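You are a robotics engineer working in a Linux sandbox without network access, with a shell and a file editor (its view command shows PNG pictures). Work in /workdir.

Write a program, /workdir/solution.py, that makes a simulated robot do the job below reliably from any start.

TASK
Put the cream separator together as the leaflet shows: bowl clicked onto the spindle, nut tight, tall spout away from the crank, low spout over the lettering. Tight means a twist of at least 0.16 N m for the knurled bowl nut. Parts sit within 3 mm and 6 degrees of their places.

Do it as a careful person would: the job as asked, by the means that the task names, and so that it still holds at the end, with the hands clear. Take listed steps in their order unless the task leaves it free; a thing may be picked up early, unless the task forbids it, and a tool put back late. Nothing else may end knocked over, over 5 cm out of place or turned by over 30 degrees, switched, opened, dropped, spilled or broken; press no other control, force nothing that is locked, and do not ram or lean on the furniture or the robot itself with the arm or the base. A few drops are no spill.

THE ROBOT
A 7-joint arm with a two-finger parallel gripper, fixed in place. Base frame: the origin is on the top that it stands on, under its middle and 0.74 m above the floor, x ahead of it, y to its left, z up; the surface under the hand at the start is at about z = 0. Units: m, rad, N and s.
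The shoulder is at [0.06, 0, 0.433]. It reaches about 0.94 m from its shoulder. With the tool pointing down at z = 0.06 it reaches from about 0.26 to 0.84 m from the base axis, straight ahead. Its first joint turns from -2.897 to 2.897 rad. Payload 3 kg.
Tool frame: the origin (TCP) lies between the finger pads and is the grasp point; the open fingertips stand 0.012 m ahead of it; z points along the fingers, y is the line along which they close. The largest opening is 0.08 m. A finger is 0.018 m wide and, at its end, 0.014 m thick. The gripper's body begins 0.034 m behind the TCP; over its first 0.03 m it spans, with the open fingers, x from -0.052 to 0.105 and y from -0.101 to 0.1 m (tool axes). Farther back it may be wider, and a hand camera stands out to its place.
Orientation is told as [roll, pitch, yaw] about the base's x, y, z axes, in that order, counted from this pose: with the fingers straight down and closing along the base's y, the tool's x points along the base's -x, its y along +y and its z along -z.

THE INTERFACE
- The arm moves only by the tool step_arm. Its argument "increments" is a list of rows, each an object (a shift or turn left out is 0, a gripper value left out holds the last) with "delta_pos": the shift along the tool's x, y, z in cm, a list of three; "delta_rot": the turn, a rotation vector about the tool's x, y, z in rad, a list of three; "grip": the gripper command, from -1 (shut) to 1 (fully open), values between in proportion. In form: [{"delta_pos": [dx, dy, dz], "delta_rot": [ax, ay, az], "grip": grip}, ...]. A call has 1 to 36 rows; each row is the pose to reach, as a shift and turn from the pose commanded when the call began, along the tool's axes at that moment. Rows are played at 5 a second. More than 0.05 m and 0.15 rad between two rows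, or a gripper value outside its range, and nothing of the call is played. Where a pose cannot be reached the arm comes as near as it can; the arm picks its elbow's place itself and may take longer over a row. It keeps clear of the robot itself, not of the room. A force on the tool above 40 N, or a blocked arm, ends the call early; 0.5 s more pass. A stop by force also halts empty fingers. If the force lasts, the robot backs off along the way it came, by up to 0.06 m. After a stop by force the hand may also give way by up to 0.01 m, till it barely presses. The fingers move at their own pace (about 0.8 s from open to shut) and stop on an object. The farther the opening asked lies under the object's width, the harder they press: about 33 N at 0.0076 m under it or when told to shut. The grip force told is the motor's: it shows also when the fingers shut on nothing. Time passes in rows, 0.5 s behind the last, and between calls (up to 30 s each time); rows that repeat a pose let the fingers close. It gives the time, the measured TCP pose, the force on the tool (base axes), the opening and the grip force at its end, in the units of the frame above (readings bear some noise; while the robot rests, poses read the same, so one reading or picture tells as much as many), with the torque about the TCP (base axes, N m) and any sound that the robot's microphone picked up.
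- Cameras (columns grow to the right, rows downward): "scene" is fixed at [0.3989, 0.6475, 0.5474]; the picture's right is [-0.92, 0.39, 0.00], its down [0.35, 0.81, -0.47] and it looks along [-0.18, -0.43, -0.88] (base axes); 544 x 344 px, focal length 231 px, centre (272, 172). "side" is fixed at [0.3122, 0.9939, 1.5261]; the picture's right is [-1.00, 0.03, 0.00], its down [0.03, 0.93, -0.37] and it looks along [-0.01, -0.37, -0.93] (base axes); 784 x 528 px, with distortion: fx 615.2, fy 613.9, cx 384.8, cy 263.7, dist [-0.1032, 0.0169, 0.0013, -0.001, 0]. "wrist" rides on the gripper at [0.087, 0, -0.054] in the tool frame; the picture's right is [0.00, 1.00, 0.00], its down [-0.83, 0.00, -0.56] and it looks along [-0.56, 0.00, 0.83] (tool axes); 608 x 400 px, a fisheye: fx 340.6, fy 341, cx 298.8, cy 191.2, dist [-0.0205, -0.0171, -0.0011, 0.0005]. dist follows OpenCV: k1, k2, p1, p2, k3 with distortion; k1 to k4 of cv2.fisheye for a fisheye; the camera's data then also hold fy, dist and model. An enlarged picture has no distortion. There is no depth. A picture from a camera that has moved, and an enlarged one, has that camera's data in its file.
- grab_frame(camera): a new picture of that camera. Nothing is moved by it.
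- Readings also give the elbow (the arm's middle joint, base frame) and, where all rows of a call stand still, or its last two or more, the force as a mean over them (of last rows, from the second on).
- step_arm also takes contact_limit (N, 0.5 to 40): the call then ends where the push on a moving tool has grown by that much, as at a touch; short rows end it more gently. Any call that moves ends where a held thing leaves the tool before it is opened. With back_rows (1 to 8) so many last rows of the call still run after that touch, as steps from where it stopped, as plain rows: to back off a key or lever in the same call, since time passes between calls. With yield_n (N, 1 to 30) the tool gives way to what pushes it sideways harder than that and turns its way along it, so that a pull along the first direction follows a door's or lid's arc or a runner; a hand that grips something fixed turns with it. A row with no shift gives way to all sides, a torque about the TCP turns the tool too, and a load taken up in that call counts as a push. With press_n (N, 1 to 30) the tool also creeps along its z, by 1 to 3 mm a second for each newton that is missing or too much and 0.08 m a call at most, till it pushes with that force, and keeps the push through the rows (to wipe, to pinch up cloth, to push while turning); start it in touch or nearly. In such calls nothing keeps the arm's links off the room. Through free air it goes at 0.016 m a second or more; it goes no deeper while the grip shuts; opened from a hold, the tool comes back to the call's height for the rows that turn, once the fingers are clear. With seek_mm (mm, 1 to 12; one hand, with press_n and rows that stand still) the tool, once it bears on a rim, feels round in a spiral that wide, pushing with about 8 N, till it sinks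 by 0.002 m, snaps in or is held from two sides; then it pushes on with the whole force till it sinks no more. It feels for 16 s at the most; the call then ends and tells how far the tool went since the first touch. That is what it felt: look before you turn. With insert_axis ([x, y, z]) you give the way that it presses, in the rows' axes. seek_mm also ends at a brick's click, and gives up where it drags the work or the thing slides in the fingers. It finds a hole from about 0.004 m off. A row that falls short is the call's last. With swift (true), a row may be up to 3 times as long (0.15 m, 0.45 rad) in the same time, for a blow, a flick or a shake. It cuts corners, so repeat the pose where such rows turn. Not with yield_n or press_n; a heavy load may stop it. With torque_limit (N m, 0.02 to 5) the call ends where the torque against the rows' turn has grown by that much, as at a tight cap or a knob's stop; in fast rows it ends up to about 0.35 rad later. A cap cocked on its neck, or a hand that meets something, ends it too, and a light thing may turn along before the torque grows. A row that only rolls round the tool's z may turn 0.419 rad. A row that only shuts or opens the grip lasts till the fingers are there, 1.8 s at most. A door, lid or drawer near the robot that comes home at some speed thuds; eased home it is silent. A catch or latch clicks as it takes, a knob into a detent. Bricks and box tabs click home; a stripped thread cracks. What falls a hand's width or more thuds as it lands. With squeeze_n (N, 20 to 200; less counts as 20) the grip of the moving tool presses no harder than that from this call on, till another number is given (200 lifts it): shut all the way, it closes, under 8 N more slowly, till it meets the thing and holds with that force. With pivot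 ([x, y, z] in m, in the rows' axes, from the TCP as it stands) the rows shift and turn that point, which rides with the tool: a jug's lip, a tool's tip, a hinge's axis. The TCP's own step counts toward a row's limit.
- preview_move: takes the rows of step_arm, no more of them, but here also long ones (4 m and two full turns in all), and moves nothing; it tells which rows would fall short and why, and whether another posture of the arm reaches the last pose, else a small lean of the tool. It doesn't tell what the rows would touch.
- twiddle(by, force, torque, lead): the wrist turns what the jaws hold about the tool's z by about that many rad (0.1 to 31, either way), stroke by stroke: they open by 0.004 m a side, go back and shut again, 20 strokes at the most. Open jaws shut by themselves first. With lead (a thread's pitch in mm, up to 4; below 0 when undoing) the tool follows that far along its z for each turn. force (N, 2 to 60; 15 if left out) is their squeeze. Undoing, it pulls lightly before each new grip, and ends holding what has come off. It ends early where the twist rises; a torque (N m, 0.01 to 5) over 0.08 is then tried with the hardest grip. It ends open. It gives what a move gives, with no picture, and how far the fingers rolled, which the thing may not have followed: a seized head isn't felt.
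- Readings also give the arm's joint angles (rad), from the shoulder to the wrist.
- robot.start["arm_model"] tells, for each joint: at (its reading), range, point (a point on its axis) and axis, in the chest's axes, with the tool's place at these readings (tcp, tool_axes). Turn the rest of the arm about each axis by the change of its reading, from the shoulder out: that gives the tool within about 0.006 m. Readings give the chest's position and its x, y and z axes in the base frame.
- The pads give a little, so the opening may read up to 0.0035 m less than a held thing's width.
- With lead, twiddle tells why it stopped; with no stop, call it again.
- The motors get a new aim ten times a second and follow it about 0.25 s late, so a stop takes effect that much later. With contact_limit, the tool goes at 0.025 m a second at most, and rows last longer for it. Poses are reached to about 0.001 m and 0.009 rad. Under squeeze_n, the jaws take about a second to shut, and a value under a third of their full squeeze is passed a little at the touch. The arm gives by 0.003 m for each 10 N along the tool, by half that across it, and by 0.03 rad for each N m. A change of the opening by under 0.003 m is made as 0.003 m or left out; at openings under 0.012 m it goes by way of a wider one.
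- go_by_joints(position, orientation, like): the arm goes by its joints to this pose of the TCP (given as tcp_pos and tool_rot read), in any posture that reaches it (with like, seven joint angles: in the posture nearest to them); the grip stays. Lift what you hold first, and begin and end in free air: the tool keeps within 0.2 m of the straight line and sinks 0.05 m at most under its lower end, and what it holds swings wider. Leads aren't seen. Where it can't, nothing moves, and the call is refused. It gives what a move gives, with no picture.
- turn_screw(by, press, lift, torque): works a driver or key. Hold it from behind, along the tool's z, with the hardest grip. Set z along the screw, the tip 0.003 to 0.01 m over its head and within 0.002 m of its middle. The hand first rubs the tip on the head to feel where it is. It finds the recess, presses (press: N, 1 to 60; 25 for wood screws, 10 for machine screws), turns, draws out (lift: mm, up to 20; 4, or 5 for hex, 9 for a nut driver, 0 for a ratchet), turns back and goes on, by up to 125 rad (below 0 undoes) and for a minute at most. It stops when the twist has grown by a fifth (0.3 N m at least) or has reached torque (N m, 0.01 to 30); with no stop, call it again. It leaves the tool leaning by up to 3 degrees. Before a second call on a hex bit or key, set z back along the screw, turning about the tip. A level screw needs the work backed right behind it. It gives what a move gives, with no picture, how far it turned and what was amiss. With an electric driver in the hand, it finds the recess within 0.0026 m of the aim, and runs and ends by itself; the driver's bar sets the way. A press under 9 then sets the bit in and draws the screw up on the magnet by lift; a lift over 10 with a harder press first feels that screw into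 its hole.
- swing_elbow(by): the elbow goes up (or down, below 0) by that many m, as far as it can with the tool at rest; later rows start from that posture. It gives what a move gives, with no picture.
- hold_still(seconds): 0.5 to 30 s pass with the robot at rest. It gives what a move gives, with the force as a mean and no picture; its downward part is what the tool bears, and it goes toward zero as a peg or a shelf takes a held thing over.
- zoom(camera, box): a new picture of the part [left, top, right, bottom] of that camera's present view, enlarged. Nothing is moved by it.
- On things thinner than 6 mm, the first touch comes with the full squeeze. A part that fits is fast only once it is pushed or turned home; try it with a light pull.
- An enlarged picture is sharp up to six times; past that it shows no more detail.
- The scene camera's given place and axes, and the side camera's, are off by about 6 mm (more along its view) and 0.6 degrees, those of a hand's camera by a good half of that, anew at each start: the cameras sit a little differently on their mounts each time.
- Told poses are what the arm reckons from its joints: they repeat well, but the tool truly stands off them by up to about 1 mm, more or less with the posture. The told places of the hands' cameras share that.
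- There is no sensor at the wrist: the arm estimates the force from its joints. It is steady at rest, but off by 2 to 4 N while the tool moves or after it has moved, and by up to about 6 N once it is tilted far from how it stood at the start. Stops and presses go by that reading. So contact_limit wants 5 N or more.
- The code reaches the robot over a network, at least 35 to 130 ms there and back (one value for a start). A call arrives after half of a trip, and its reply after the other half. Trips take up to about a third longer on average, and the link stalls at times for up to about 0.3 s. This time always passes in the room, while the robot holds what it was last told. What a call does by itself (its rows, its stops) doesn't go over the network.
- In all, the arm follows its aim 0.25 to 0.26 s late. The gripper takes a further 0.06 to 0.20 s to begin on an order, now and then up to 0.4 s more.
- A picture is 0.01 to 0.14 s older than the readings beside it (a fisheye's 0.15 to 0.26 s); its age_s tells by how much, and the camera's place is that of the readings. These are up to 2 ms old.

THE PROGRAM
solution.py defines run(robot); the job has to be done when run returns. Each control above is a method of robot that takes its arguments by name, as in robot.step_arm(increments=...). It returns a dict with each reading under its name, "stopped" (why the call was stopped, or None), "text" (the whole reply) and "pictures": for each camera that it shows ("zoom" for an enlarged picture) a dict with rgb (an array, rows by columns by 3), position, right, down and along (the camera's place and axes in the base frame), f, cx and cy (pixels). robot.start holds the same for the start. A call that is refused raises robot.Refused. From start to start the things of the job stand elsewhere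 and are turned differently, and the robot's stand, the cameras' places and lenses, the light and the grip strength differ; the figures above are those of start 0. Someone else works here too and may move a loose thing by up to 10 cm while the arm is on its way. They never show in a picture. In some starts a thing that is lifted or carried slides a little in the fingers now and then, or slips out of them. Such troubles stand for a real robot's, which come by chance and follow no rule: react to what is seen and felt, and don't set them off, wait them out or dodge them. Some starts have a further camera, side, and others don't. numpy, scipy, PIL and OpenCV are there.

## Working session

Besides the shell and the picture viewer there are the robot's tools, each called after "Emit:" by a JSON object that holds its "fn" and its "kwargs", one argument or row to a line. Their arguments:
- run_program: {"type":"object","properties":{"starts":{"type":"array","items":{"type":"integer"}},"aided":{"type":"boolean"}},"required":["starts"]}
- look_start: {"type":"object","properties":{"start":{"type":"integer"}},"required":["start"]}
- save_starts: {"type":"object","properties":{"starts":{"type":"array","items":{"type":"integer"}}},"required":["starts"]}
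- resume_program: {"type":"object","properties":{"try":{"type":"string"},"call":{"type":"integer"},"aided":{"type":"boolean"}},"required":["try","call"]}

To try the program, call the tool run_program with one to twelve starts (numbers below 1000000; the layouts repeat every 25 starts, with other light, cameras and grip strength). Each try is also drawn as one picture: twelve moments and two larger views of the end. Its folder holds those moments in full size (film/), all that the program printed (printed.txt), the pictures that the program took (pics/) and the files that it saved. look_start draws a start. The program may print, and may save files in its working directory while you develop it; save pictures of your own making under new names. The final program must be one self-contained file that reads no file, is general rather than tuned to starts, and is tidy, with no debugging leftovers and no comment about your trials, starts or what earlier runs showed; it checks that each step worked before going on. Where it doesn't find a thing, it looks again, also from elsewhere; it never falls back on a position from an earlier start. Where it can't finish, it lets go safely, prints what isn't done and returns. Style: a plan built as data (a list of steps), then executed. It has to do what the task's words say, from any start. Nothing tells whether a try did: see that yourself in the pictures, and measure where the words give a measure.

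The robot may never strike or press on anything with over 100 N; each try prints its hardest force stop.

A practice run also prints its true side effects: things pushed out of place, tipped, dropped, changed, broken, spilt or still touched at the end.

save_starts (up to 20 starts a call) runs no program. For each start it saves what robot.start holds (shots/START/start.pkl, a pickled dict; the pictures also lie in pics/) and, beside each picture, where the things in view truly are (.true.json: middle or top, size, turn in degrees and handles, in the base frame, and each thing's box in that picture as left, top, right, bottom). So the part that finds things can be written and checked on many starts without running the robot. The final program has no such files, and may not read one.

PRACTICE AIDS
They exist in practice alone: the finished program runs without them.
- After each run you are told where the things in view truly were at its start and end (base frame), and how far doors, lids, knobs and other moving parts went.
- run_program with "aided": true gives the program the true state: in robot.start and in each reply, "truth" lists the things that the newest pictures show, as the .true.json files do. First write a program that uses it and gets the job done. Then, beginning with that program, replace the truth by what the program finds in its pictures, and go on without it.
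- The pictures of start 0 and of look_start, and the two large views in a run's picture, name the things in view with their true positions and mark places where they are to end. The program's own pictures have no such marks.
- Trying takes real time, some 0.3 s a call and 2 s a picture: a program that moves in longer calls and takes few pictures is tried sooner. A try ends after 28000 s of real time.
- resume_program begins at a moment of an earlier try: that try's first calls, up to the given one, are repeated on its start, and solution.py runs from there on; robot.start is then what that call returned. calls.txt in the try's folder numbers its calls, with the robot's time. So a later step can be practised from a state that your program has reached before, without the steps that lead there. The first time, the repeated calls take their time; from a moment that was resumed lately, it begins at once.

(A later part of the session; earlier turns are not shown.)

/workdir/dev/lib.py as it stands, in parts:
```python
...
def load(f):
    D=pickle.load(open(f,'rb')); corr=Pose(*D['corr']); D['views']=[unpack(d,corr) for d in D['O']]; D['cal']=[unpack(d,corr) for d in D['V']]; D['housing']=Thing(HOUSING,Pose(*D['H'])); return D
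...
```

```bash
cd /workdir && cat src/i_grasp.py dev/hooks.py dev/lib.py dev/fake.py dev/brief.sh
```

```text
# ---------------------------------------------------------------- choosing how to hold

COLUMN = np.r_[0, 0.008, 0.018, np.arange(0.03, 0.36, 0.03)]
STEEPEST = math.radians(62)


def squared_up(thing):
    """A round thing's pose spun so that its x axis lies the way it leans."""
    if not thing.shape.round:
        return thing
    axis = thing.pose.axis
    return thing.at(Pose(thing.pose.p, turn(UP * bearing(axis)) @ turn([0, thing.pose.tilt, 0])))


@dataclass
class Hold:
    """The tool's pose in a part's axes, the gaps to go in with, to close on and to
    leave with, and a cost for being less than ideal."""
    shape: Shape
    pose: Pose
    opening: float
    width: float
    release: float
    cost: float


@lru_cache
def holds(shape):
    found = []
    for rank, grip in enumerate(GRIPS[shape]):
        leans = np.radians(np.arange(-grip.lean, grip.lean + 1, 15))
        for spin, lean, height, depth, side, tight in itertools.product(
                circle(24), leans, grip.heights, grip.depths, (1, -1) if grip.out else (0,), (0, 1)):
            place = turn(UP * spin) @ [0, side * grip.out, height]
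            R = turn(UP * spin) @ turn([-side * math.radians(grip.flare), 0, 0]) @ turn([0, lean, 0]) @ TOOL_DOWN
            gaps = np.minimum(grip.width + 2 * np.array([4 if tight else grip.play, 0, grip.slack]), 80) * MM
            cost = 3 * abs(lean) + 2 * (rank + tight) + 0.3 * (grip.depths.index(depth) + grip.heights.index(height))
            found.append(Hold(shape, Pose((place - depth * R[:, 2]) * MM, R), *gaps, cost))
    return found


def downward(pose, hold, steepest=STEEPEST):
    """Whether the fingers point down well enough when they so hold a part at that pose."""
    return -pose.R[2] @ hold.pose.axis > math.cos(steepest)


def crowding(clearance):
    return (max(0, 0.014 - clearance) / 0.004) ** 2 if clearance > 1.5 * MM else np.inf


def cheapest(options, cost_of, good):
    """The least (cost, result) among the options, each a (least possible cost, ...) tuple."""
    best = np.inf, None
    for least, *option in sorted(options, key=lambda option: option[0]):
        if least >= best[0]:
            break
        cost, result = cost_of(*option, best[0] - least)
        if least + cost < best[0]:
            best = least + cost, result
        if best[0] < least + good:
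            break
    return best


@dataclass
class Berth:
    """The poses in which a part may be set down, how far above them it may be let go,
    and the steepest that the fingers may then stand."""
    poses: list
    slide: float = 0.0
    steepest: float = STEEPEST


class Planner:
    """Finds tool poses that the arm can reach and that keep the hand clear."""

    def __init__(self, kinematics, scene):
        self.kinematics, self.scene = kinematics, scene
        self.tried = []                      # tool poses that have been tried on the present part

    def awkwardness(self, tool):
        """A quick guess at how much the wrist is strained."""
        outward = heading(self.kinematics.azimuth(tool.p))
        level = swing(tool.axis, -UP) @ tool.R @ TOOL_DOWN
        roll = abs(wrap(bearing(level[:, 0]) - bearing(outward) - math.pi / 4))
        return 0.1 * roll + 3 * max(0, roll - 2.2) + 1.5 * angle_between(tool.axis, -UP) ** 2

    def forearm_room(self, joints, *without):
        return room(self.kinematics.forearm(joints), self.scene.things(self.scene.pedestal, *without), ample=0.05)

    def strain(self, tool, part):
        """The cost of the arm's posture, there and a little above."""
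        joints = self.kinematics.solve(tool)
        if joints is None or self.kinematics.solve(tool.shifted(UP * 0.1), joints) is None:
            return np.inf
        clearance = self.forearm_room(joints, part)
        if clearance < 0.02:
            return np.inf
        margin = np.minimum(joints - self.kinematics.low, self.kinematics.high - joints)[[4, 5, 6]].min()
        return 8 * max(0, 0.4 - margin) + 2 * abs(joints[2]) + 3 * max(0, 0.25 - joints[5]) + 100 * (0.05 - clearance)

    def crossing(self, start, joints, goal, load):
        """The lowest way, from above the start to above the goal, that takes the load (in tool axes) clear of everything."""
        scene, target = self.scene, self.kinematics.solve(goal)
        if target is None:
            raise Trouble("a pose is out of the arm's reach")
        for height in np.arange(min(start.p[2], goal.p[2]), 0.65, 0.025):
            ends = [self.kinematics.solve(pose.shifted(UP * max(0, height - pose.p[2])), near)
                    for pose, near in ((start, joints), (goal, target))]
            if ends[0] is None or ends[1] is None:
                continue
            path = [self.kinematics.forward(q)[0] for q in np.linspace(*ends, 2 + int(abs(ends[1] - ends[0]).max() / 0.1))]
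            if all(room(Thing(WRIST, pose), scene.things(scene.pedestal)) > 0.018 for pose in path) and all(
                    min(scene.height(swept.sketch), room(swept, scene.things())) > 0.018
                    for swept in (thing.at(pose @ thing.pose) for pose in path for thing in load)):
                return path
        raise Trouble("no clear way for the hand")

    def may_descend(self, top, joints, bottom):
        """Whether the forearm, from this posture at the top, stays clear on the way to the bottom."""
        for share in np.linspace(0, 1, 5):
            joints = self.kinematics.solve(bottom.shifted((top.p - bottom.p) * (1 - share)), joints)
            if joints is None or self.forearm_room(joints) < 0.014:
                return False
        return True

    def pick_cost(self, part, hold, limit=np.inf):
        tool = part.pose @ hold.pose
        gripper = Thing(hand(hold.opening), tool)
        if self.scene.height(gripper.sketch) < MM or room(gripper, [part], COLUMN[:7]) < MM:
            return np.inf
        cost = crowding(room(gripper, self.scene.things(part), COLUMN)) + 5 * sum(apart(tool, old) < 0.04 for old in self.tried)
        return cost + self.strain(tool, part) if cost < limit else np.inf

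    def place(self, part, hold, berth):
        """The cost of the best way to set a part so held in the berth, and the part's pose at release."""
        others, needed = self.scene.things(part), (hold.release - hold.width) / 2

        def cost_of(pose, limit):
            rise = 0.0
            while True:
                gripper = Thing(hand(hold.release), (pose @ hold.pose).shifted(UP * rise))
                clearance = min(room(gripper, others, COLUMN[:8]), self.scene.height(gripper.sketch) + MM)
                if clearance > needed or rise >= berth.slide:
                    break
                rise = min(berth.slide, rise + needed - clearance + MM)
            if clearance < MM:
                return np.inf, None
            cost = crowding(clearance + 0.004) + 20 * rise
            return cost + (self.strain(gripper.pose, part) if cost < limit else 0), pose.shifted(UP * rise)

        return cheapest([(self.awkwardness(pose @ hold.pose), pose) for pose in berth.poses
                         if downward(pose, hold, berth.steepest)], cost_of, 0.3 + 20 * berth.slide)

    def grasp(self, part, berth):
        """The best hold for taking the part to the berth, or None."""
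        def cost_of(hold, limit):
            cost = self.pick_cost(part, hold, limit)
            return cost + (self.place(part, hold, berth)[0] if cost < limit else 0), hold

        options = [(hold.cost + self.awkwardness(part.pose @ hold.pose), hold) for hold in holds(part.shape)
                   if downward(part.pose, hold) and any(downward(pose, hold, berth.steepest) for pose in berth.poses[:1])]
        return cheapest(options, cost_of, 1.0 + 20 * berth.slide)[1]

    def way_out(self, part, gripper):
        """The sideways shift, if any is needed, after which the part comes up from under its neighbours."""
        others, rises = self.scene.things(part), np.arange(0.004, 0.2, 0.006)
        enough = min(2 * MM, room(part, others) - MM)

        def cost_of(shift, limit):
            stations = [UP * 0.002 + shift * k for k in (0.33, 0.67, 1)]
            clearance = min(room(part.shifted(shift), others, rises), room(gripper.shifted(shift), others, COLUMN),
                            *(room(thing.shifted(by), others) + MM for by in stations for thing in (part, gripper)))
            return max(0, 0.005 - clearance), shift

        if room(part, others, rises) > enough:
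            return np.zeros(3)
        shifts = [length * heading(angle) for length in (0, 0.01, 0.02, 0.03, 0.045) for angle in circle(12 if length else 1)]
        return cheapest([(0.02 * norm(shift), shift) for shift in shifts], cost_of, 1e-6)[1]

    def free_spots(self, part):
        """A few places with room round them, each wholly on the mat or wholly off it."""
        scene = self.scene
        spots = scene.spots(scene.mat.pose([0, 0.05, 0]), 0.36, 0.2, 0.02)
        spots = spots[abs(scene.mat.pose.inverse(spots)[:, 1] - MAT.bounds[1][1]) > part.shape.radius]
        others = np.concatenate([thinned(thing.cloud, 400) for thing in scene.things(part)])
        free = np.array([norm((others - spot)[:, :2]).min() for spot in spots])
        worth = np.minimum(free, 0.13) - 0.3 * abs(norm(spots) - 0.5) - 0.05 * norm(spots - part.middle) + spots[:, 2]
        best = []
        for spot in spots[np.argsort(-worth)]:
            if len(best) < 4 and all(norm(spot - other) > 0.06 for other in best):
                best.append(spot)
        return best

    def berths(self, part, seat=None):
        """Where to take the part, best first: to its seat, to stand free, or to lie where it is easier to take."""
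        def clear(tilt, spot):
            poses = [resting(part.shape, tilt, yaw).shifted(spot) for yaw in self.kinematics.azimuth(spot) + circle(12)]
            return [pose for pose in poses if room(part.at(pose), self.scene.things(part), COLUMN[:7]) > 0.01]

        if seat:
            yield seat
        spots, onward = self.free_spots(part), seat
        if part.shape is not STOPPER:
            onward = Berth([pose for spot in spots[:2] for pose in clear(0, spot)], 0.008)
            yield onward
        if part.pose.tilt > 1 or part.shape is STOPPER:
            for spot in spots:
                poses = clear(max(part.shape.rests), spot)[::2]
                yield Berth([pose for pose in poses if not onward or self.grasp(part.at(pose), onward)], 0.008)

    def any_grasp(self, part, seat):
        if any(self.pick_cost(part, hold) < np.inf for hold in holds(part.shape) if downward(part.pose, hold)):
            return next(filter(None, (self.grasp(part, berth) for berth in self.berths(part, seat))), None)

    def in_the_way(self, part, seat):
        """The neighbours of a part that can't be taken, those first whose going would free it."""
        def rank(other):
            self.scene.loose.remove(other)
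            freed = self.any_grasp(part, seat)
            self.scene.loose.append(other)
            return not freed, other.distance(part.cloud).min()

        return sorted([other for other in self.scene.loose if other.shape in GRIPS and other.shape is not part.shape
                       and other.distance(part.cloud).min() < 0.12], key=rank)


# ======== development hooks (never part of the final file)
import pickle, time, os, traceback
np.set_printoptions(precision=3, suppress=True, linewidth=200)
NAME = {v: k for k, v in list(globals().items()) if isinstance(v, Shape)}
TRUE = {'copper distributor':DISTRIBUTOR,'skimming disc':DISC,'brass top disc':TOP_DISC,'bowl hood':HOOD,'tall milk spout':TALL_SPOUT,'low cream spout':LOW_SPOUT,'float chamber':CHAMBER,'copper float':FLOAT,'milk tank':TANK,'tank stopper':STOPPER,'bowl bottom':BOWL}
LOG = dict(calls=0, views=[], truth=None, t0=time.time(), job=None)
def f1(v): return '[' + ' '.join(f'{x:.1f}' for x in v) + ']'
def desc(t):
    if t is None: return 'None'
    F = LOG['job'].scene.mat.pose if LOG['job'].scene else Pose()
    s = f"{NAME.get(t.shape)} {f1(F.inverse(t.pose.p)*1000)} tilt {math.degrees(t.pose.tilt):.1f} yaw {math.degrees(wrap(t.pose.yaw-F.yaw)):.0f} s{t.score:.2f}"
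    c = t.pose(t.shape.middle + [0.029 if t.shape in (TALL_SPOUT, LOW_SPOUT) else 0, 0, 0])
    xs = [x for x in LOG['truth'] or [] if TRUE.get(x['name']) is t.shape]
    if xs:
        x = min(xs, key=lambda x: norm(c - x['centre'])); s += f" err {f1((c - x['centre'])*1000)} true tilt {x['tilt']}"
    return s
class Proxy:
    def __init__(s, robot): s.r = robot; s.start = robot.start; s.Refused = robot.Refused
    def __getattr__(s, name):
        def call(**kw):
            LOG['calls'] += 1
            r = getattr(s.r, name)(**kw)
            if r.get('truth') is not None: LOG['truth'] = r['truth']
            if name not in ('zoom', 'grab_frame', 'preview_move'):
                now = tool_pose(r); cmd = LOG.get('cmd')
                if name == 'step_arm' and cmd and not r['stopped']:
                    row = kw['increments'][-1]; cmd = cmd @ Pose(np.array(row.get('delta_pos', [0,0,0]))/100, turn(row.get('delta_rot', [0,0,0])))
                elif name == 'go_by_joints': cmd = tool_pose(dict(tcp_pos=kw['position'], tool_rot=kw['orientation']))
                else: cmd = now
                LOG['cmd'] = cmd; E = f"e{f1((now.p-cmd.p)*1000)}r{norm(turn_of(now.R@cmd.R.T))*1000:.0f}"
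                F = LOG['job'].scene.mat.pose if LOG['job'] and LOG['job'].scene else Pose()
                opt = {k: v for k, v in kw.items() if k not in ('increments', 'position', 'orientation', 'like')}
                extra = [l for l in r['text'].split('\n') if l.split(':')[0] not in ('mean force','mean moment','clock','tcp_pos','tool_rot','force','moment','finger_gap','finger_force','joint angles','elbow','chest position','chest axes','stops so far',"joints allow a turn about the tool's z of")]
                if not LOG.get('quiet'): print(f"    #{LOG['calls']} {name[:4]}{len(kw.get('increments', ''))} {opt or ''} t{r['clock']} p{f1(F.inverse(r['tcp_pos'])*1000)} {E} j{'%.2f,%.2f'%(r['joint angles'][2],r['joint angles'][4])} F{f1(r['force'])} g{r['finger_gap']*1000:.1f}/{r['finger_force']:.0f} {' '.join(extra).replace('the force on the tool changed by as much as was asked','touch').split('; the commanded pose')[0]}")
            return r
        return call
_vi = View.__init__
def _init(self, picture, corr, grip):
    _vi(self, picture, corr, grip); LOG['last'] = self; self.rgb = picture['rgb']; self.call = LOG['calls']
    small = {k: v for k, v in picture.items() if k != 'rgb'}
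    LOG['views'].append(dict(call=LOG['calls'], pic=small, corr=(corr.p, corr.R), tool=(grip.pose.p, grip.pose.R), gap=LOG['job'].arm.gap, truth=LOG['truth'])); self.rec = LOG['views'][-1]
View.__init__ = _init
def draw(v, t, others=()):
    im = (255*(v.rgb[..., ::-1]/255.)**0.8).astype(np.uint8).copy(); P, T = v.outline(t, others)
    if len(P):
        for u, s in zip(v.pixels(P), v.agreement(P, v.normals(P, T), 0.35*MM)): cv2.circle(im, (int(u[0]*8), int(u[1]*8)), 9, (0,255,0) if s > 0.5 else (255,0,255), -1, cv2.LINE_AA, 3)
    cv2.putText(im, f"{v.call} {NAME.get(t.shape)} {t.score:.2f}", (4, 20), 0, 0.7, (0,255,255), 2)
    cv2.imwrite(f"o{v.call:03d}_{NAME.get(t.shape)}.jpg", im)
pk = lambda t: t and (NAME[t.shape], t.pose.p, t.pose.R, t.score)
up = lambda t: t and Thing(globals()[t[0]], Pose(t[1], t[2]), t[3])
_fit = fit
def fit(thing, views, doubt, others=()):
    t = _fit(thing, views, doubt, others); who = traceback.extract_stack(limit=2)[0].name
    if who not in ('search', 'take_stock', '<genexpr>', 'calibrate', '<lambda>', 'matched', 'best_spin'):
        print(f"  {who}@{views[-1].call}: {desc(t)} moved {f1((t.middle-thing.middle)*1000)}"); draw(views[-1], t, others)
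        views[-1].rec.setdefault('fits', []).append(dict(who=who, prior=pk(thing), result=pk(t), doubt=doubt, others=[pk(o) for o in others]))
    return t
def traced(cls, name, show):
    old = getattr(cls, name)
    def new(self, *a, **k):
        t0 = time.time(); r = old(self, *a, **k); print(f"  {name} ({time.time()-t0:.1f}s): {show(self, r, *a)}"); return r
    setattr(cls, name, new)
traced(Job, 'find_housing', lambda j, r: f"{j.scene.mat.pose.p} {j.scene.mat.pose.yaw:.3f} corr {f1(j.arm.correction.p*1000)} {f1(turn_of(j.arm.correction.R)*1000)}")
traced(Job, 'survey', lambda j, r, *a: '\n     ' + '\n     '.join(desc(t) for t in j.scene.fixtures[1:] + j.scene.loose))
traced(Job, 'look_round', lambda j, r, *a: ' | '.join(desc(t) for t in j.scene.loose if norm((t.middle-a[0])[:2]) < 0.16))
def hdesc(part, h): return f"{NAME[h.shape]} hold z{h.pose.p[2]*1000:.0f} open {h.opening*1000:.0f} lean {math.degrees(angle_between(h.pose.axis, -UP)):.0f} tool tilt {math.degrees(angle_between((part.pose@h.pose).axis, -UP)):.0f}" if h else 'None'
traced(Planner, 'any_grasp', lambda p, r, part, *a: hdesc(part, r))
traced(Job, 'park', lambda j, r, *a: desc(j.scene.loose[-1]))
_bs = best_spin
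def best_spin(thing, views, others=()):
    t = _bs(thing, views, others)
    if traceback.extract_stack(limit=2)[0].name != 'search': print(f"  spin@{views[-1].call}: {desc(t)} was {math.degrees(wrap(t.pose.yaw-thing.pose.yaw)):.0f} off"); draw(views[-1], t, others)
    return t
_af = Job.account_for
def _account(self, step, **k):
    n = len(self.scene.stack); seat = self.seat(step); _af(self, step, **k)
    if len(self.scene.stack) > n:
        t = self.scene.stack[-1]; print("  seat", desc(t), "off", f1(seat.inverse(t.pose.p) * 1000)); draw(LOG['last'], t, self.scene.stack[:-1])
Job.account_for = _account
def state(j):
    s = j.scene
    return dict(calls=LOG['calls'], corr=(j.arm.correction.p, j.arm.correction.R), fixtures=[pk(t) for t in s.fixtures], stack=[pk(t) for t in s.stack], loose=[pk(t) for t in s.loose], mat=pk(s.mat), start=LOG['start'])
STATES = {}
_ji = Job.__init__
def _jinit(self, robot): LOG['job'] = self; _ji(self, robot)
Job.__init__ = _jinit
_fp = Job.fit_part
def _fit_part(self, step):
    k = PLAN.index(step); STATES[k] = state(self); LOG['fails'] = 0
    print(f"== {k} {step.name} after call {LOG['calls']} real {time.time()-LOG['t0']:.0f}s")
    if k >= STOP: raise SystemExit
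    return _fp(self, step)
Job.fit_part = _fit_part
_run = run
def run(robot):
    robot = Proxy(robot); LOG['truth'] = robot.start.get('truth')
    try:
        if RESUME:
            S = pickle.load(open(f'/workdir/runs/{RESUME[0]}/states.pkl', 'rb'))[RESUME[1]]; now = robot.start
            robot.start = LOG['start'] = S['start']; job = Job(robot); LOG['calls'] = S['calls']
            job.arm.reading = now; job.arm.aim = job.arm.pose; job.arm.correction = Pose(*S['corr'])
            job.scene = s = Scene(up(S['mat'])); job.planner = Planner(job.kinematics, s)
            s.fixtures, s.stack, s.loose = ([up(t) for t in S[k]] for k in ('fixtures', 'stack', 'loose'))
            s.pedestal = s.fixtures[0]
            if 'hack' in globals(): hack(job)
            for step in PLAN[RESUME[1]:]: job.fit_part(step)
        else:
            LOG['start'] = {k: v for k, v in robot.start.items() if k != 'truth'}; _run(robot)
    except SystemExit: pass
    except Exception: print(traceback.format_exc()[-900:])
    finally:
        pickle.dump(STATES, open('states.pkl', 'wb')); pickle.dump(LOG['views'], open('views.pkl', 'wb'))
        print('-' * 2000 + f"done real {time.time()-LOG['t0']:.0f}s")
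import glob,pickle,sys,time
sys.path.insert(0,'/workdir')
for f in sorted(glob.glob('/workdir/src/*.py')): exec(compile(open(f).read(),f,'exec'))
from mont import mont
np.set_printoptions(precision=3,suppress=True,linewidth=170)
def mkview(pic,corr=Pose(),gap=0.08):
    MOUNT=Pose([0.0866,0,-0.0536],np.array([[0,1,0],[-0.8276,0,-0.5613],[-0.5613,0,0.8276]]).T)
    v=View(pic,corr,Thing(hand(gap),told_camera(pic)@MOUNT.inverse)); v.rgb=pic['rgb']; 
    v.gripper=Thing(Shape(*hand(gap).solids[:7]),v.gripper.pose)
    return v
def overlay(v,things,others=(),r=1.2,gamma=0.8):
    im=(255*(v.rgb[...,::-1]/255.)**gamma).astype(np.uint8).copy()
    for t in things:
        P,T=v.outline(t,[o for o in others if o is not t])
        if not len(P): continue
        a=v.agreement(P,v.normals(P,T),0.35*MM)
        for u,s in zip(v.pixels(P),a): cv2.circle(im,(int(u[0]*8),int(u[1]*8)),int(r*8),(0,255,0) if s>0.5 else (255,0,255),-1,cv2.LINE_AA,3)
    return im
def tune(make,x,pose,vs,steps=(3,1.5,0.7,0.3),names=None,others=()):
    x=np.array(x,float)
    for st in steps:
        f=lambda x: rate(Thing(make(x),pose),vs,others,tolerance=max(st*0.5,0.25)*MM)
        best=f(x)
        for it in range(4):
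            imp=False
            for i in range(len(x)):
                for d in (-st,st):
                    y=x.copy(); y[i]+=d; s=f(y)
                    if s>best+1e-4: best,x,imp=s,y,True
            if not imp: break
    print(np.round(x,1),round(best,3)); return x
NAMES={'copper distributor':DISTRIBUTOR,'skimming disc':DISC,'brass top disc':TOP_DISC,'bowl hood':HOOD,'tall milk spout':TALL_SPOUT,'low cream spout':LOW_SPOUT,'float chamber':CHAMBER,'copper float':FLOAT,'milk tank':TANK,'tank stopper':STOPPER,'bowl bottom':BOWL,'nut':NUT,'holder':HOLDER,'leaflet':LEAFLET,'housing':HOUSING}
NAME={v:k for k,v in NAMES.items()}
def centre(t): return t.pose(t.shape.middle+[0.029 if t.shape in (TALL_SPOUT,LOW_SPOUT) else 0,0,0])
def vs_truth(t,truth):
    c=[x for x in truth if x['name']==NAME[t.shape]]
    if not c: return None
    x=min(c,key=lambda x:norm(np.array(x['centre'])-centre(t)))
    return (centre(t)-x['centre'])*1000,math.degrees(t.pose.tilt)-x['tilt']
def unpack(d,corr):
    v=View(d['pic'],corr,Thing(Shape(*hand(0.08).solids[:6]),Pose(*d['tool']))); v.rgb=d['pic']['rgb']; return v
def load(f):
    D=pickle.load(open(f,'rb')); corr=Pose(*D['corr']); D['views']=[unpack(d,corr) for d in D['O']]; D['cal']=[unpack(d,corr) for d in D['V']]; D['housing']=Thing(HOUSING,Pose(*D['H'])); return D
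SH={k:v for k,v in list(globals().items()) if isinstance(v,Shape)}
up=lambda t: t and Thing(SH[t[0]],Pose(t[1],t[2]),t[3])
def rview(r,corr=None):
    pic=dict(r['pic'],rgb=cv2.imdecode(r['pic']['png'],1) if 'png' in r['pic'] else cv2.imread(r['file'])[...,::-1].copy()); v=View(pic,corr or Pose(*r['corr']),Thing(Shape(*hand(r['gap']).solids[:6]),Pose(*r['tool']))); v.rgb=pic['rgb']; v.rec=r; return v
def runviews(run):
    V=pickle.load(open(f'/workdir/runs/{run}/views.pkl','rb')); F=sorted((f for f in glob.glob(f'/workdir/runs/{run}/pics/*.png') if not f.split('/')[-1].startswith('000_')),key=lambda f:int(f.split('/')[-1].split('_')[0]))
    if len(F)!=len(V): print('pics',len(F),'views',len(V))
    return [dict(r,file=f) for r,f in zip(V,F+[None]*len(V))]
def runstates(run): return pickle.load(open(f'/workdir/runs/{run}/states.pkl','rb'))
# offline check of the planner on saved surveys: is every part graspable with the stack as it will be?
exec(open('/workdir/dev/lib.py').read())
class R: pass
def mkjob(run,k=0):
    st=runstates(run)[k]; r=R(); r.start=st['start']; job=Job(r); job.scene=sc=Scene(up(st['stack'][0])); job.planner=Planner(job.kinematics,sc)
    sc.fixtures+=[up(t) for t in st['fixtures'][1:]]; sc.loose=[up(t) for t in st['loose']]; sc.stack=[up(t) for t in st['stack']]; return job
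def hd(part,h): return f"z{h.pose.p[2]*1000:.0f} o{h.opening*1000:.0f} lean{math.degrees(angle_between(h.pose.axis,-UP)):.0f} tilt{math.degrees(angle_between((part.pose@h.pose).axis,-UP)):.0f}"
if __name__=='__main__':
  for run in sys.argv[1:]:
    job=mkjob(run); sc,pl=job.scene,job.planner; print(run); T=time.time()
    for step in PLAN:
        out=[]; t0=time.time()
        for it in range(5):
            if not sc.loose_like(step.shape): out.append('missing'); break
            seat=job.berth(step)
            for part in sc.loose_like(step.shape):
                part=sc.update(part,squared_up(part)); h=pl.any_grasp(part,seat)
                if h: break
            if not h:
                for o in pl.in_the_way(part,seat):
                    o=sc.update(o,squared_up(o)); h=pl.any_grasp(o,None)
                    if h: part=o; seat=None; out.append('clear '+NAME[o.shape]); break
            if not h: out.append('NO HOLD'); sc.loose.remove(part); break
            c=pl.pick_cost(part,h); w=pl.way_out(part,Thing(hand(h.width),part.pose@h.pose)); sc.loose.remove(part)
            for b in pl.berths(part,seat):
                c2,g=pl.place(part,h,b)
                if g: break
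            if part.pose.tilt>0.4 or h.cost>1.9 or c>6 or b is not seat or w.any(): out.append(f"[t{math.degrees(part.pose.tilt):.0f} {hd(part,h)} c{c:.1f}/{c2:.1f}{' out'+str(np.round(w*1000)) if w.any() else ''}]")
            if b is seat: break
            if not g: out.append('NO PARK'); break
            sc.loose.append(part.at(g)); out.append(f"park {np.round(sc.mat.pose.inverse(g.p)*1000)} t{math.degrees(g.tilt):.0f}")
        sc.stack.append(Thing(step.shape,job.seat(step)))
        if out: print('  ',step.name,*out,f'{time.time()-t0:.0f}s')
    print(f'   total {time.time()-T:.0f}s',flush=True)
#!/bin/bash
# brief.sh RUN... : troubles, force stops and odd things per run
for r in "$@"; do echo "#### $r"; awk '/^== /{step=$0; next} /^[a-z][a-z0-9 ]*: /||/Trouble|Error|Refused/||/exceed|blocked|heard|fell short|left the/{ if(step!=""){print step; step=""} print substr($0,1,230)}' runs/$r/printed.txt | uniq -c | sed 's/^ *1 //'; done
```

```bash
cd /workdir && cat src/j_job.py
```

```text
# ---------------------------------------------------------------- doing it

class Job:
    def __init__(self, robot):
        self.arm = Arm(robot)
        self.kinematics = self.arm.kinematics
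        self.scene = self.planner = None
        self.held = None                     # the hold on the part between the pads
        self.astray = None                   # a part that has left the hand and has not been seen since
        self.surveys = self.attempts = 0     # attempts at the seat with the present hold

    @property
    def carried(self):
        return Thing(self.held.shape, self.arm.pose @ self.held.pose.inverse)

    @property
    def remaining(self):
        return PLAN[len(self.scene.stack) - 1:] if self.scene else PLAN

    # ----- getting about

    def glide(self, *goals, **options):
        """Moves the tool; says why it was stopped, if it was, and notices a part that leaves the hand."""
        stopped = self.arm.glide(*goals, **options)
        if self.held and self.arm.gap < 0.6 * self.arm.closed_on:
            self.astray, self.held = self.carried, None
            raise Trouble("it slipped out of the fingers")
        return stopped

    def reach(self, *goals, **options):
        """Moves the tool through free air; says whether it got to the last goal."""
        for _ in range(3):
            stopped = self.glide(*goals, **options)
            if stopped not in (None, SHORT):
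                self.glide(self.arm.aim.shifted(UP * 0.03), contact_limit=10)
                raise Trouble(f"the arm was stopped: {stopped}")
            goals, miss = goals[-1:], apart(goals[-1], self.arm.pose)
            if miss < 0.003 or miss > 0.03:
                break
        return miss < 0.005

    def rise(self, by, **options):
        self.reach(self.arm.aim.shifted(UP * by), **options)

    def move(self, goal, onward=0.0):
        """Up, across and down again, in a posture in which the arm can go `onward` farther down."""
        arm, planner, bottom = self.arm, self.planner, goal.shifted(-UP * onward)
        load = [Thing(hand(round(arm.gap, 2)), Pose())] + ([self.carried.at(self.held.pose.inverse)] if self.held else [])
        path = planner.crossing(arm.aim, arm.joints, goal, load)
        top, there = path[-1], self.reach(*path)
        if not (there and abs(arm.joints[2]) < 0.7 and planner.may_descend(top, arm.joints, bottom)):
            level = top.p[2] + 0.06 if there else max(0.5, top.p[2])
            self.rise(max(0, level - arm.pose.p[2]))
            top = goal.shifted(UP * (level - goal.p[2]))
            arm.travel(top)
            if not planner.may_descend(top, arm.joints, bottom):
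                raise Trouble("there is no room for the forearm")
        slow = np.arange(min(top.p[2] - goal.p[2], 0.09), 0.004, -0.013)
        if len(slow) and not self.reach(*(goal.shifted(UP * height) for height in slow), goal):
            raise Trouble("the arm falls short of a pose")

    # ----- looking

    def over(self, point, height):
        """The tool pose for looking down on the table round the point."""
        slant = math.atan2(max(0.03, norm(point[:2]) - 0.52), height)
        return self.arm.aimed(point, height / math.cos(slant), self.kinematics.azimuth(point), 0.47 - slant, 0.47)

    def view_over(self, point, half, height):
        self.move(self.over(point, height))
        return self.arm.look(point, half)

    def find_housing(self):
        """Finds the housing, and from several sides of it the true seat of the camera."""
        arm, first = self.arm, self.kinematics.azimuth(self.arm.pose.p)
        arm.set_gap(0.08)
        for azimuth in first + np.array([0, -0.5, 0.5, -1, 1]):
            arm.travel(self.over(0.5 * heading(azimuth), 0.6))
            housing = housing_in(arm.look())
            if housing and housing.score > 0.55:
                break
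        else:
            raise Trouble("the housing is not to be seen")
        views, pad_views = [], []
        for distance, yaw, tilt, off in ((0.34, -1.5, 0.55, 0.45), (0.35, -1.2, 0, 0.6), (0.31, 0, 0.3, 0.3), (0.48, 0.3, 0, 0.35),
                                         (0.35, 1.5, 0, 0.6), (0.33, 1.5, 0.55, 0.7), (0.32, 3.1, -0.1, 0.4)):
            pose = arm.aimed(housing.middle, distance, self.kinematics.azimuth(housing.middle) + yaw, tilt, off)
            if self.kinematics.solve(pose) is not None:
                arm.travel(pose)
                views.append(arm.look(housing.cloud, 0.015))
                if len(views) % 2:
                    pad_views.append(arm.look(arm.pose(PADS.sketch), 0.012))
        doubt = spread(0.006, 0.005, 0.015, 0.03)
        housing = max((housing.at(upright(housing.pose.p, housing.pose.yaw + yaw)) for yaw in circle(4)),
                      key=lambda turned: sum(fit(turned, [view], doubt).score for view in views[::2]))
        arm.correction, housing = calibrate(housing, views, pad_views)
        self.scene = Scene(housing)
        self.planner = Planner(self.kinematics, self.scene)

    def find_leaflet(self):
        frame = self.scene.mat.pose
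        self.arm.travel(self.over(frame([0.29, 0.26, 0.05]), 0.54))
        view = self.arm.look()
        spots = self.scene.spots(frame([0.38, 0.22, 0]), 0.2, 0.12, 0.006) * [1, 1, 0]
        guesses = distinct(scan(LEAFLET, 0, frame.yaw + np.arange(-0.5, 0.5, 0.04), view, spots, 0.004), 5)
        self.scene.fixtures.append(max((fit(guess, [view], spread(0.006, 0.003, 0.01, 0.04)) for guess in guesses),
                                       key=lambda thing: thing.score))

    def take_stock(self, views, spots):
        """Brings the list of loose things up to date; a spout is seen from above, where nothing hides its tube."""
        scene = self.scene
        for thing in scene.take_stock([step.shape for step in self.remaining] + [HOLDER], views, spots):
            if thing.shape in SPOUTS:
                view, others = [self.view_over(thing.middle, 0.13, 0.33)], scene.things(thing)
                scene.update(thing, best_spin(fit(thing, view, spread(0.003, 0.003, 0.05), others), view, others))

    def survey(self):
        """Looks along the whole table for the loose parts, each time from other places."""
        frame, count = self.scene.mat.pose, 5 + self.surveys % 3
        across, height = (0.02, -0.06, 0.1)[self.surveys % 3], (0.52, 0.46, 0.42)[self.surveys % 3]
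        self.surveys += 1
        self.arm.set_gap(0.08)
        views = [self.view_over(frame([x, across, 0]), 0.52 * height, height) for x in np.linspace(0.44, -0.44, count)]
        self.take_stock(views, self.scene.spots(frame([0, 0.04, 0]), 0.62, 0.28))

    def look_round(self, point):
        """Looks for what has moved near the point."""
        self.rise(0.03)
        self.arm.set_gap(0.08)
        self.take_stock([self.view_over(point * [1, 1, 0], 0.2, 0.46)], self.scene.spots(point, 0.16, 0.16))

    def inspect(self, thing):
        """The thing as seen from where the hand is now; None where too little of it is in view."""
        others, view = self.scene.things(thing), self.arm.look(thing.sketch, 0.02)
        if len(view.outline(thing, others)[0]) < 40:
            return None
        seen = fit(thing, [view], spread(0.004, 0.003, 0.06, 0.05), others)
        if seen.score < 0.6:
            seen = max(seen, fit(thing, [view], spread(0.01, 0.005, 0.15, 0.2), others), key=lambda t: t.score)
        seen.score -= max(0, colour_miss(seen, [view], others) - 0.25)
        return like_spun(seen, thing)

    def in_hand(self):
        """Measures how the part sits between the pads."""
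        tool, part = self.arm.pose, self.carried
        view = self.arm.look(part.sketch, 0.02)
        slips = [np.r_[size * axis, 0, 0, 0] for size, axis in zip((0.002, 0.0005, 0.002), tool.R.T)]
        twists = [size * np.r_[np.cross(axis, part.middle - tool.p), axis] for size, axis in zip((0.02, 0.08, 0.03), tool.R.T)]
        doubt = np.array(slips + twists)
        seen = fit(part, [view], doubt, self.scene.stack)
        if seen.score < 0.65:
            seen = max(seen, fit(part, [view], 3 * doubt, self.scene.stack), key=lambda t: t.score)
        self.held = replace(self.held, pose=like_spun(seen, part).pose.inverse @ tool)

    # ----- taking a part

    def look_closely(self, part, gripper):
        """Corrects the places of the part and of what stands close to it or to the gripper."""
        scene = self.scene
        near = [thing for thing in scene.loose if thing is not part
                and min(room(gripper, [thing], COLUMN[:5]), room(part, [thing]) + 0.008) < 0.015]
        for thing in near + [part]:
            seen = self.inspect(thing)
            if seen and seen.score > 0.45:
                seen = scene.update(thing, seen)
            elif thing is part or seen and seen.score < 0.2:
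                scene.loose.remove(thing)
                scene.mirages.append(thing)
                self.look_round(thing.middle)
                raise Trouble("things are not where they were")
        return seen

    def approach(self, part, seat=None):
        """Hovers over the part, ready to take it; gives it with the hold, or None if the hand has no room."""
        scene, planner = self.scene, self.planner
        for second_look in (False, True, True):
            part = scene.update(part, squared_up(part))
            hold = planner.any_grasp(part, seat)
            if second_look and not hold:
                break
            self.arm.set_gap(hold.opening if hold else 0.08)
            if hold:
                tool = part.pose @ hold.pose
                planner.tried.append(tool)
                hover = part.cloud[:, 2].max() + 0.045 - tool.p[2]
                self.move(tool.shifted(UP * hover), hover)
            else:
                tool = upright(part.middle) @ Pose(R=TOOL_DOWN)
                self.move(self.over(part.middle, 0.3))
            part = self.look_closely(part, Thing(hand(hold.opening if hold else 0.08), tool))
            if hold and planner.pick_cost(part, hold) < np.inf:
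                return part, hold
        return None

    def choose(self, step):
        """Hovers over a part for the step, or else over one that keeps the hand from it."""
        scene, seat = self.scene, self.berth(step)
        if not scene.loose_like(step.shape):
            self.survey()
        if not scene.loose_like(step.shape):
            raise Trouble("it is not to be seen")
        for part in sorted(scene.loose_like(step.shape), key=lambda thing: -thing.score):
            if part in scene.loose and (found := self.approach(part, seat)):
                return found
        for other in self.planner.in_the_way(scene.loose_like(step.shape)[0], seat):
            if other in scene.loose and (found := self.approach(other)):
                return found
        raise Trouble("there is no room for the hand round it")

    def pick(self, step):
        arm, (part, hold) = self.arm, self.choose(step)
        tool = part.pose @ hold.pose
        self.reach(tool.shifted((arm.aim.p - tool.p) * UP), tool.shifted(UP * 0.022), pace=0.012)
        if not self.lower(tool, 0.002, contact_limit=6):
            self.look_round(part.middle)
            raise Trouble("the fingers met something on the way down")
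        shift = self.planner.way_out(part, Thing(hand(hold.width), tool))
        arm.close()
        if not -0.004 < arm.gap - hold.width < 0.003 or arm.gap < MM:
            arm.set_gap(hold.opening)
            self.look_round(part.middle)
            raise Trouble("the fingers did not close on it as they should")
        self.scene.loose.remove(part)
        self.planner.tried.clear()
        self.held, self.attempts = hold, 0
        if shift.any():
            self.reach(arm.aim.shifted(UP * 0.002), arm.aim.shifted(UP * 0.002 + shift), pace=0.005)
        self.rise(0.04, pace=0.011)
        self.in_hand()

    # ----- setting a part down

    def seat(self, step):
        housing, base = self.scene.stack[0].pose, next(thing.pose for thing in self.scene.stack if thing.shape is step.onto)
        mouth = base(UP * (housing.p[2] + step.entry * MM - base.p[2]))
        return upright([*mouth[:2], housing.p[2] + step.seat * MM], housing.yaw + math.radians(step.yaw or 0))

    def berth(self, step, yaws=None):
        yaws = [0] if step.yaw is not None else circle(12) if yaws is None else yaws
        return Berth([self.seat(step) @ upright([0, 0, 0], yaw) for yaw in yaws], step.slide * MM,
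                     0.1 if step.finish == "tighten" else STEEPEST + 0.1)

    def holding(self, pose):
        """The tool's pose that puts the held part at this one."""
        return pose @ self.held.pose

    def lower(self, goal, within, beyond=0.0, **feel):
        """Goes straight down to the goal's height, or to a touch `beyond` it; says whether the tool got within so much."""
        for _ in range(5):
            before = self.arm.pose.p[2]
            self.glide(self.arm.aim.shifted(UP * (goal.p[2] - beyond - self.arm.aim.p[2])), **feel)
            if self.arm.pose.p[2] < goal.p[2] + within:
                return True
            if self.arm.pose.p[2] > before - 0.001:
                break
        return False

    def let_go(self):
        self.arm.set_gap(self.held.release)
        self.astray, self.held = self.carried, None
        self.rise(0.055, pace=0.014)
        self.arm.set_gap(0.07)

    def park(self, seat=None):
        """Sets the held part down on a free place, such that it can be taken from there to the seat."""
        places = (self.planner.place(self.carried, self.held, berth)[1]
                  for berth in self.planner.berths(self.carried, seat) if berth is not seat)
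        goal = next(filter(None, places), None)
        if goal is None:
            raise Trouble("there is no way to set it down")
        over = goal.shifted(UP * 0.025)
        self.move(self.holding(over), 0.025)
        self.in_hand()
        self.reach(self.holding(over), pace=0.012)
        self.lower(self.holding(goal), 0.002, 0.003, contact_limit=6, pace=0.003)
        self.let_go()
        self.scene.loose.append(self.astray)
        self.astray = None

    def line_up(self, step):
        """Holds the part over its seat; gives the pose at which to let go, or None if the hold does not allow it."""
        seat, yaws = self.seat(step), None
        for _ in range(5):
            goal = self.planner.place(self.carried, self.held, self.berth(step, yaws))[1]
            if goal is None:
                if yaws is None:
                    return None
                yaws = None
                continue
            yaws, height = [goal.yaw - seat.yaw], seat.p[2] + (step.entry - step.seat + 22) * MM - goal.p[2]
            self.move(self.holding(goal.shifted(UP * height)), height)
            self.in_hand()
            if apart(self.carried.pose, goal.shifted(UP * height)) < 0.006:
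                return goal
        raise Trouble("it will not stay still in the fingers")

    def insert(self, step, goal):
        """Lowers the lined-up part to the goal, giving way to what guides it."""
        seat = self.seat(step)
        above = goal.shifted(UP * (seat.p[2] + (step.entry - step.seat + 6) * MM - goal.p[2]))
        self.reach(self.holding(above), pace=0.012)
        beyond = 0.003 if goal.p[2] < seat.p[2] + MM else 0
        goal = goal.shifted(UP * step.travel * MM)
        if self.lower(self.holding(goal), 0.0025, beyond, pace=0.003, yield_n=3, contact_limit=10):
            return
        self.in_hand()
        if self.carried.pose.p[2] > goal.p[2] + 0.0025:
            self.arm.do("step_arm", increments=[{}] * 4, press_n=8, seek_mm=3, insert_axis=(-UP @ self.arm.pose.R).tolist())
            if not self.lower(self.holding(goal), 0.0025, beyond, pace=0.003, yield_n=3, contact_limit=10):
                self.glide(self.holding(self.carried.pose.shifted(UP * (above.p[2] - self.carried.pose.p[2]))), pace=0.006, yield_n=3)
                raise Trouble("it does not go down")

    def click(self, step):
        """Presses the part down, each time harder, till it is heard to snap in."""
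        for force in (14, 22, 30, 37):
            if not self.arm.heard_click:
                self.glide(self.arm.aim.shifted(-UP * 0.02), contact_limit=force, pace=0.003)
        if not self.arm.heard_click:
            self.rise(0.04, pace=0.005)
            raise Trouble("it does not click home")

    def tighten(self, step):
        """Runs the nut down till the twist rises with it on its seat; else takes it off again."""
        for _ in range(4):
            stopped = self.arm.do("twiddle", by=25, force=20, torque=TORQUE, lead=PITCH)
            if stopped:
                break
        if "twist" in (stopped or "") and self.carried.pose.p[2] < self.seat(step).p[2] + 0.003:
            return
        for _ in range(4):
            if self.arm.do("twiddle", by=-25, force=30, torque=2 * TORQUE, lead=-PITCH):
                break
        self.let_go()
        raise Trouble("it does not run down tight")

    def place(self, step):
        """Takes the held part to its seat; or sets it down again, if it is another or the hold won't do."""
        if self.held.shape is not step.shape:
            return self.park()
        self.attempts += 1
        goal = self.line_up(step) if self.attempts < 3 else None
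        if goal is None:
            return self.park(self.berth(step))
        self.arm.heard_click = False
        self.insert(step, goal)
        if step.finish:
            getattr(self, step.finish)(step)
        self.let_go()
        self.account_for(step, fastened=bool(step.finish))

    def account_for(self, step, fastened=False):
        """Finds out where the part went that left the hand: onto its seat, or elsewhere."""
        scene, part, seat = self.scene, self.astray, self.seat(step)
        if part.shape is not step.shape or norm((part.middle - seat.p)[:2]) > 0.1:
            self.astray = None
            return self.look_round(part.middle)
        seated = part.at(upright(seat.p, part.pose.yaw if step.yaw is None else seat.yaw))
        azimuth, rim, views = self.kinematics.azimuth(seat.p), part.shape.bounds[1][1], []
        for pose in (self.over(seated.middle, 0.3) if part.shape in SPOUTS else None,
                     *(self.arm.aimed(seated.middle, 0.25, azimuth + yaw) for yaw in (0.0, 1.2))):
            if pose:
                self.move(pose)
            views.append(self.arm.look(np.vstack([seated.sketch, part.sketch]), 0.06 if part.shape in SPOUTS else 0.02))
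            seen = max((fit(guess, views, spread(0.0015, 0.004, 0.03, 0.05), scene.stack) for guess in (seated, part)),
                       key=lambda thing: thing.score)
            if part.shape in SPOUTS:
                seen = best_spin(seen, views, scene.stack)
            off = seated.pose.inverse @ seen.pose
            good = (seen.score > 0.5 and norm(off.p[:2]) < 0.0028 and -0.005 < off.p[2] < 0.0022
                    and off.tilt < min(0.08, 0.0018 / rim) and (step.yaw is None or abs(off.yaw) < 0.07))
            if good:
                break
        self.astray = None
        if fastened or good and not step.finish:
            return scene.stack.append(seen if good else seated)
        if seen.score > 0.5 and off.p[2] > -0.005:
            scene.loose.append(seen)
            raise Trouble("it does not sit right")
        self.look_round(part.middle)
        raise Trouble("it is not on its seat")

    def fit_part(self, step):
        """Works at the step till the part is seen on its seat."""
        for _ in range(18):
            try:
                if self.astray:
                    self.account_for(step)
                elif self.held:
                    self.place(step)
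                else:
                    self.pick(step)
            except (Trouble, self.arm.robot.Refused) as trouble:
                print(f"{step.name}: {trouble}")
            if step not in self.remaining:
                return
        raise Trouble(f"the {step.name} would not go on")

    def withdraw(self):
        """Sets down what is in the hand, and takes the hand clear."""
        try:
            if self.held:
                self.park()
            self.rise(max(0.0, 0.5 - self.arm.pose.p[2]))
        except (Trouble, self.arm.robot.Refused) as trouble:
            print(f"On withdrawing: {trouble}")


def run(robot):
    job = Job(robot)
    try:
        job.find_housing()
        job.find_leaflet()
        job.survey()
        for step in PLAN:
            job.fit_part(step)
    except (Trouble, robot.Refused) as trouble:
        print(f"Stopped: {trouble}. Not done: {', '.join(step.name for step in job.remaining)}.")
    else:
        print("The separator is together.")
    job.withdraw()
```

```bash
cd /workdir && for s in 1 3 6 7 8 9; do echo "### $s"; sed -n '/^  survey/,/^== 0/p' runs/021_start$s/printed.txt | grep -E "STOPPER|HOLDER|NUT|LEAFLET"; python3 - <<EOF
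import json,glob
for f in glob.glob('/workdir/shots/$s/pics/*side*.true.json')+glob.glob('/workdir/shots/$s/pics/*scene*.true.json'):
    d=json.load(open(f))
    d=d if isinstance(d,list) else d.get('things',d)
    for x in d:
        if 'stopper' in x['name'] or 'holder' in x['name'] or 'block' in x['name']: print('   ',f.split('/')[-1],{k:v for k,v in x.items() if k!='box'})
EOF
done; ls shots/3 shots/3/pics
```

```text
### 1
     LEAFLET [566.2 222.7 8.2] tilt 0.6 yaw 19 s0.39
     HOLDER [206.6 90.2 0.0] tilt 0.0 yaw 90 s0.78
     NUT [306.1 -154.4 0.8] tilt 21.7 yaw -138 s0.78
     STOPPER [241.9 121.3 7.3] tilt 86.7 yaw -98 s0.59 err [2.8 -1.3 0.7] true tilt 85
    000_side.true.json {'name': 'tank stopper', 'centre': [-0.013, 0.319, 0.018], 'size': [0.022, 0.022, 0.08], 'yaw': 48.0, 'tilt': 85, 'foot_top_z': [0.002, 0.035]}
    000_scene.true.json {'name': 'tank stopper', 'centre': [-0.013, 0.319, 0.018], 'size': [0.022, 0.022, 0.08], 'yaw': 48.0, 'tilt': 85, 'foot_top_z': [0.002, 0.035]}
### 3
     LEAFLET [319.2 193.4 -2.7] tilt 1.3 yaw -4 s0.59
     HOLDER [213.2 86.3 0.0] tilt 0.0 yaw -90 s0.75
     NUT [313.4 -154.8 0.0] tilt 0.0 yaw -87 s0.75
    000_side.true.json {'name': 'tank stopper', 'centre': [0.286, 0.274, 0.04], 'size': [0.022, 0.022, 0.08], 'yaw': 97.0, 'tilt': 0, 'foot_top_z': [0.0, 0.08]}
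    000_scene.true.json {'name': 'tank stopper', 'centre': [0.286, 0.274, 0.04], 'size': [0.022, 0.022, 0.08], 'yaw': 97.0, 'tilt': 0, 'foot_top_z': [0.0, 0.08]}
### 6
     LEAFLET [320.5 204.5 -6.3] tilt 1.1 yaw 8 s0.57
     HOLDER [208.0 90.8 0.0] tilt 0.0 yaw -90 s0.79
     NUT [159.7 59.6 0.0] tilt 0.0 yaw -92 s0.84
     STOPPER [208.6 157.1 -5.7] tilt 74.3 yaw 104 s0.50 err [3.4 -5.2 6.4] true tilt 84
    000_side.true.json {'name': 'tank stopper', 'centre': [0.218, 0.355, 0.009], 'size': [0.022, 0.022, 0.08], 'yaw': 5.0, 'tilt': 84, 'foot_top_z': [-0.009, 0.026]}
    000_scene.true.json {'name': 'tank stopper', 'centre': [0.218, 0.355, 0.009], 'size': [0.022, 0.022, 0.08], 'yaw': 5.0, 'tilt': 84, 'foot_top_z': [-0.009, 0.026]}
### 7
     LEAFLET [370.8 171.5 -0.5] tilt 0.8 yaw 3 s0.47
     HOLDER [207.1 90.1 0.0] tilt 0.0 yaw -89 s0.78
     NUT [308.5 -157.6 0.4] tilt 20.9 yaw -129 s0.78
     STOPPER [179.7 144.9 -10.0] tilt 0.0 yaw -135 s0.52 err [1.4 0.4 30.6] true tilt 84
    000_side.true.json {'name': 'tank stopper', 'centre': [0.056, 0.353, 0.009], 'size': [0.022, 0.022, 0.08], 'yaw': 60.0, 'tilt': 84, 'foot_top_z': [-0.007, 0.024]}
    000_scene.true.json {'name': 'tank stopper', 'centre': [0.056, 0.353, 0.009], 'size': [0.022, 0.022, 0.08], 'yaw': 60.0, 'tilt': 84, 'foot_top_z': [-0.007, 0.024]}
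### 8
     LEAFLET [421.4 225.1 -2.4] tilt 1.0 yaw 3 s0.71
     HOLDER [209.0 92.2 0.0] tilt 0.0 yaw -90 s0.83
     NUT [245.4 173.5 5.7] tilt 85.0 yaw 113 s0.55
    000_side.true.json {'name': 'tank stopper', 'centre': [-0.12, 0.336, 0.009], 'size': [0.022, 0.022, 0.08], 'yaw': 18.0, 'tilt': 84, 'foot_top_z': [-0.009, 0.026]}
    000_scene.true.json {'name': 'tank stopper', 'centre': [-0.12, 0.336, 0.009], 'size': [0.022, 0.022, 0.08], 'yaw': 18.0, 'tilt': 84, 'foot_top_z': [-0.009, 0.026]}
### 9
     LEAFLET [328.9 253.8 -3.7] tilt 1.0 yaw 1 s0.68
     HOLDER [208.3 92.0 0.0] tilt 0.0 yaw 90 s0.83
     NUT [136.0 -125.2 0.1] tilt 19.2 yaw -88 s0.84
     STOPPER [91.9 126.3 4.3] tilt 85.8 yaw 100 s0.61 err [0.9 -0.2 3.1] true tilt 94
    000_side.true.json {'name': 'tank stopper', 'centre': [0.243, 0.309, 0.013], 'size': [0.022, 0.022, 0.08], 'yaw': 27.0, 'tilt': 94, 'foot_top_z': [-0.001, 0.028]}
    000_scene.true.json {'name': 'tank stopper', 'centre': [0.243, 0.309, 0.013], 'size': [0.022, 0.022, 0.08], 'yaw': 27.0, 'tilt': 94, 'foot_top_z': [-0.001, 0.028]}
shots/3:
pics
start.pkl

shots/3/pics:
000_scene.json
000_scene.png
000_scene.true.json
000_side.json
000_side.png
000_side.true.json
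000_wrist.json
000_wrist.png
000_wrist.true.json
```

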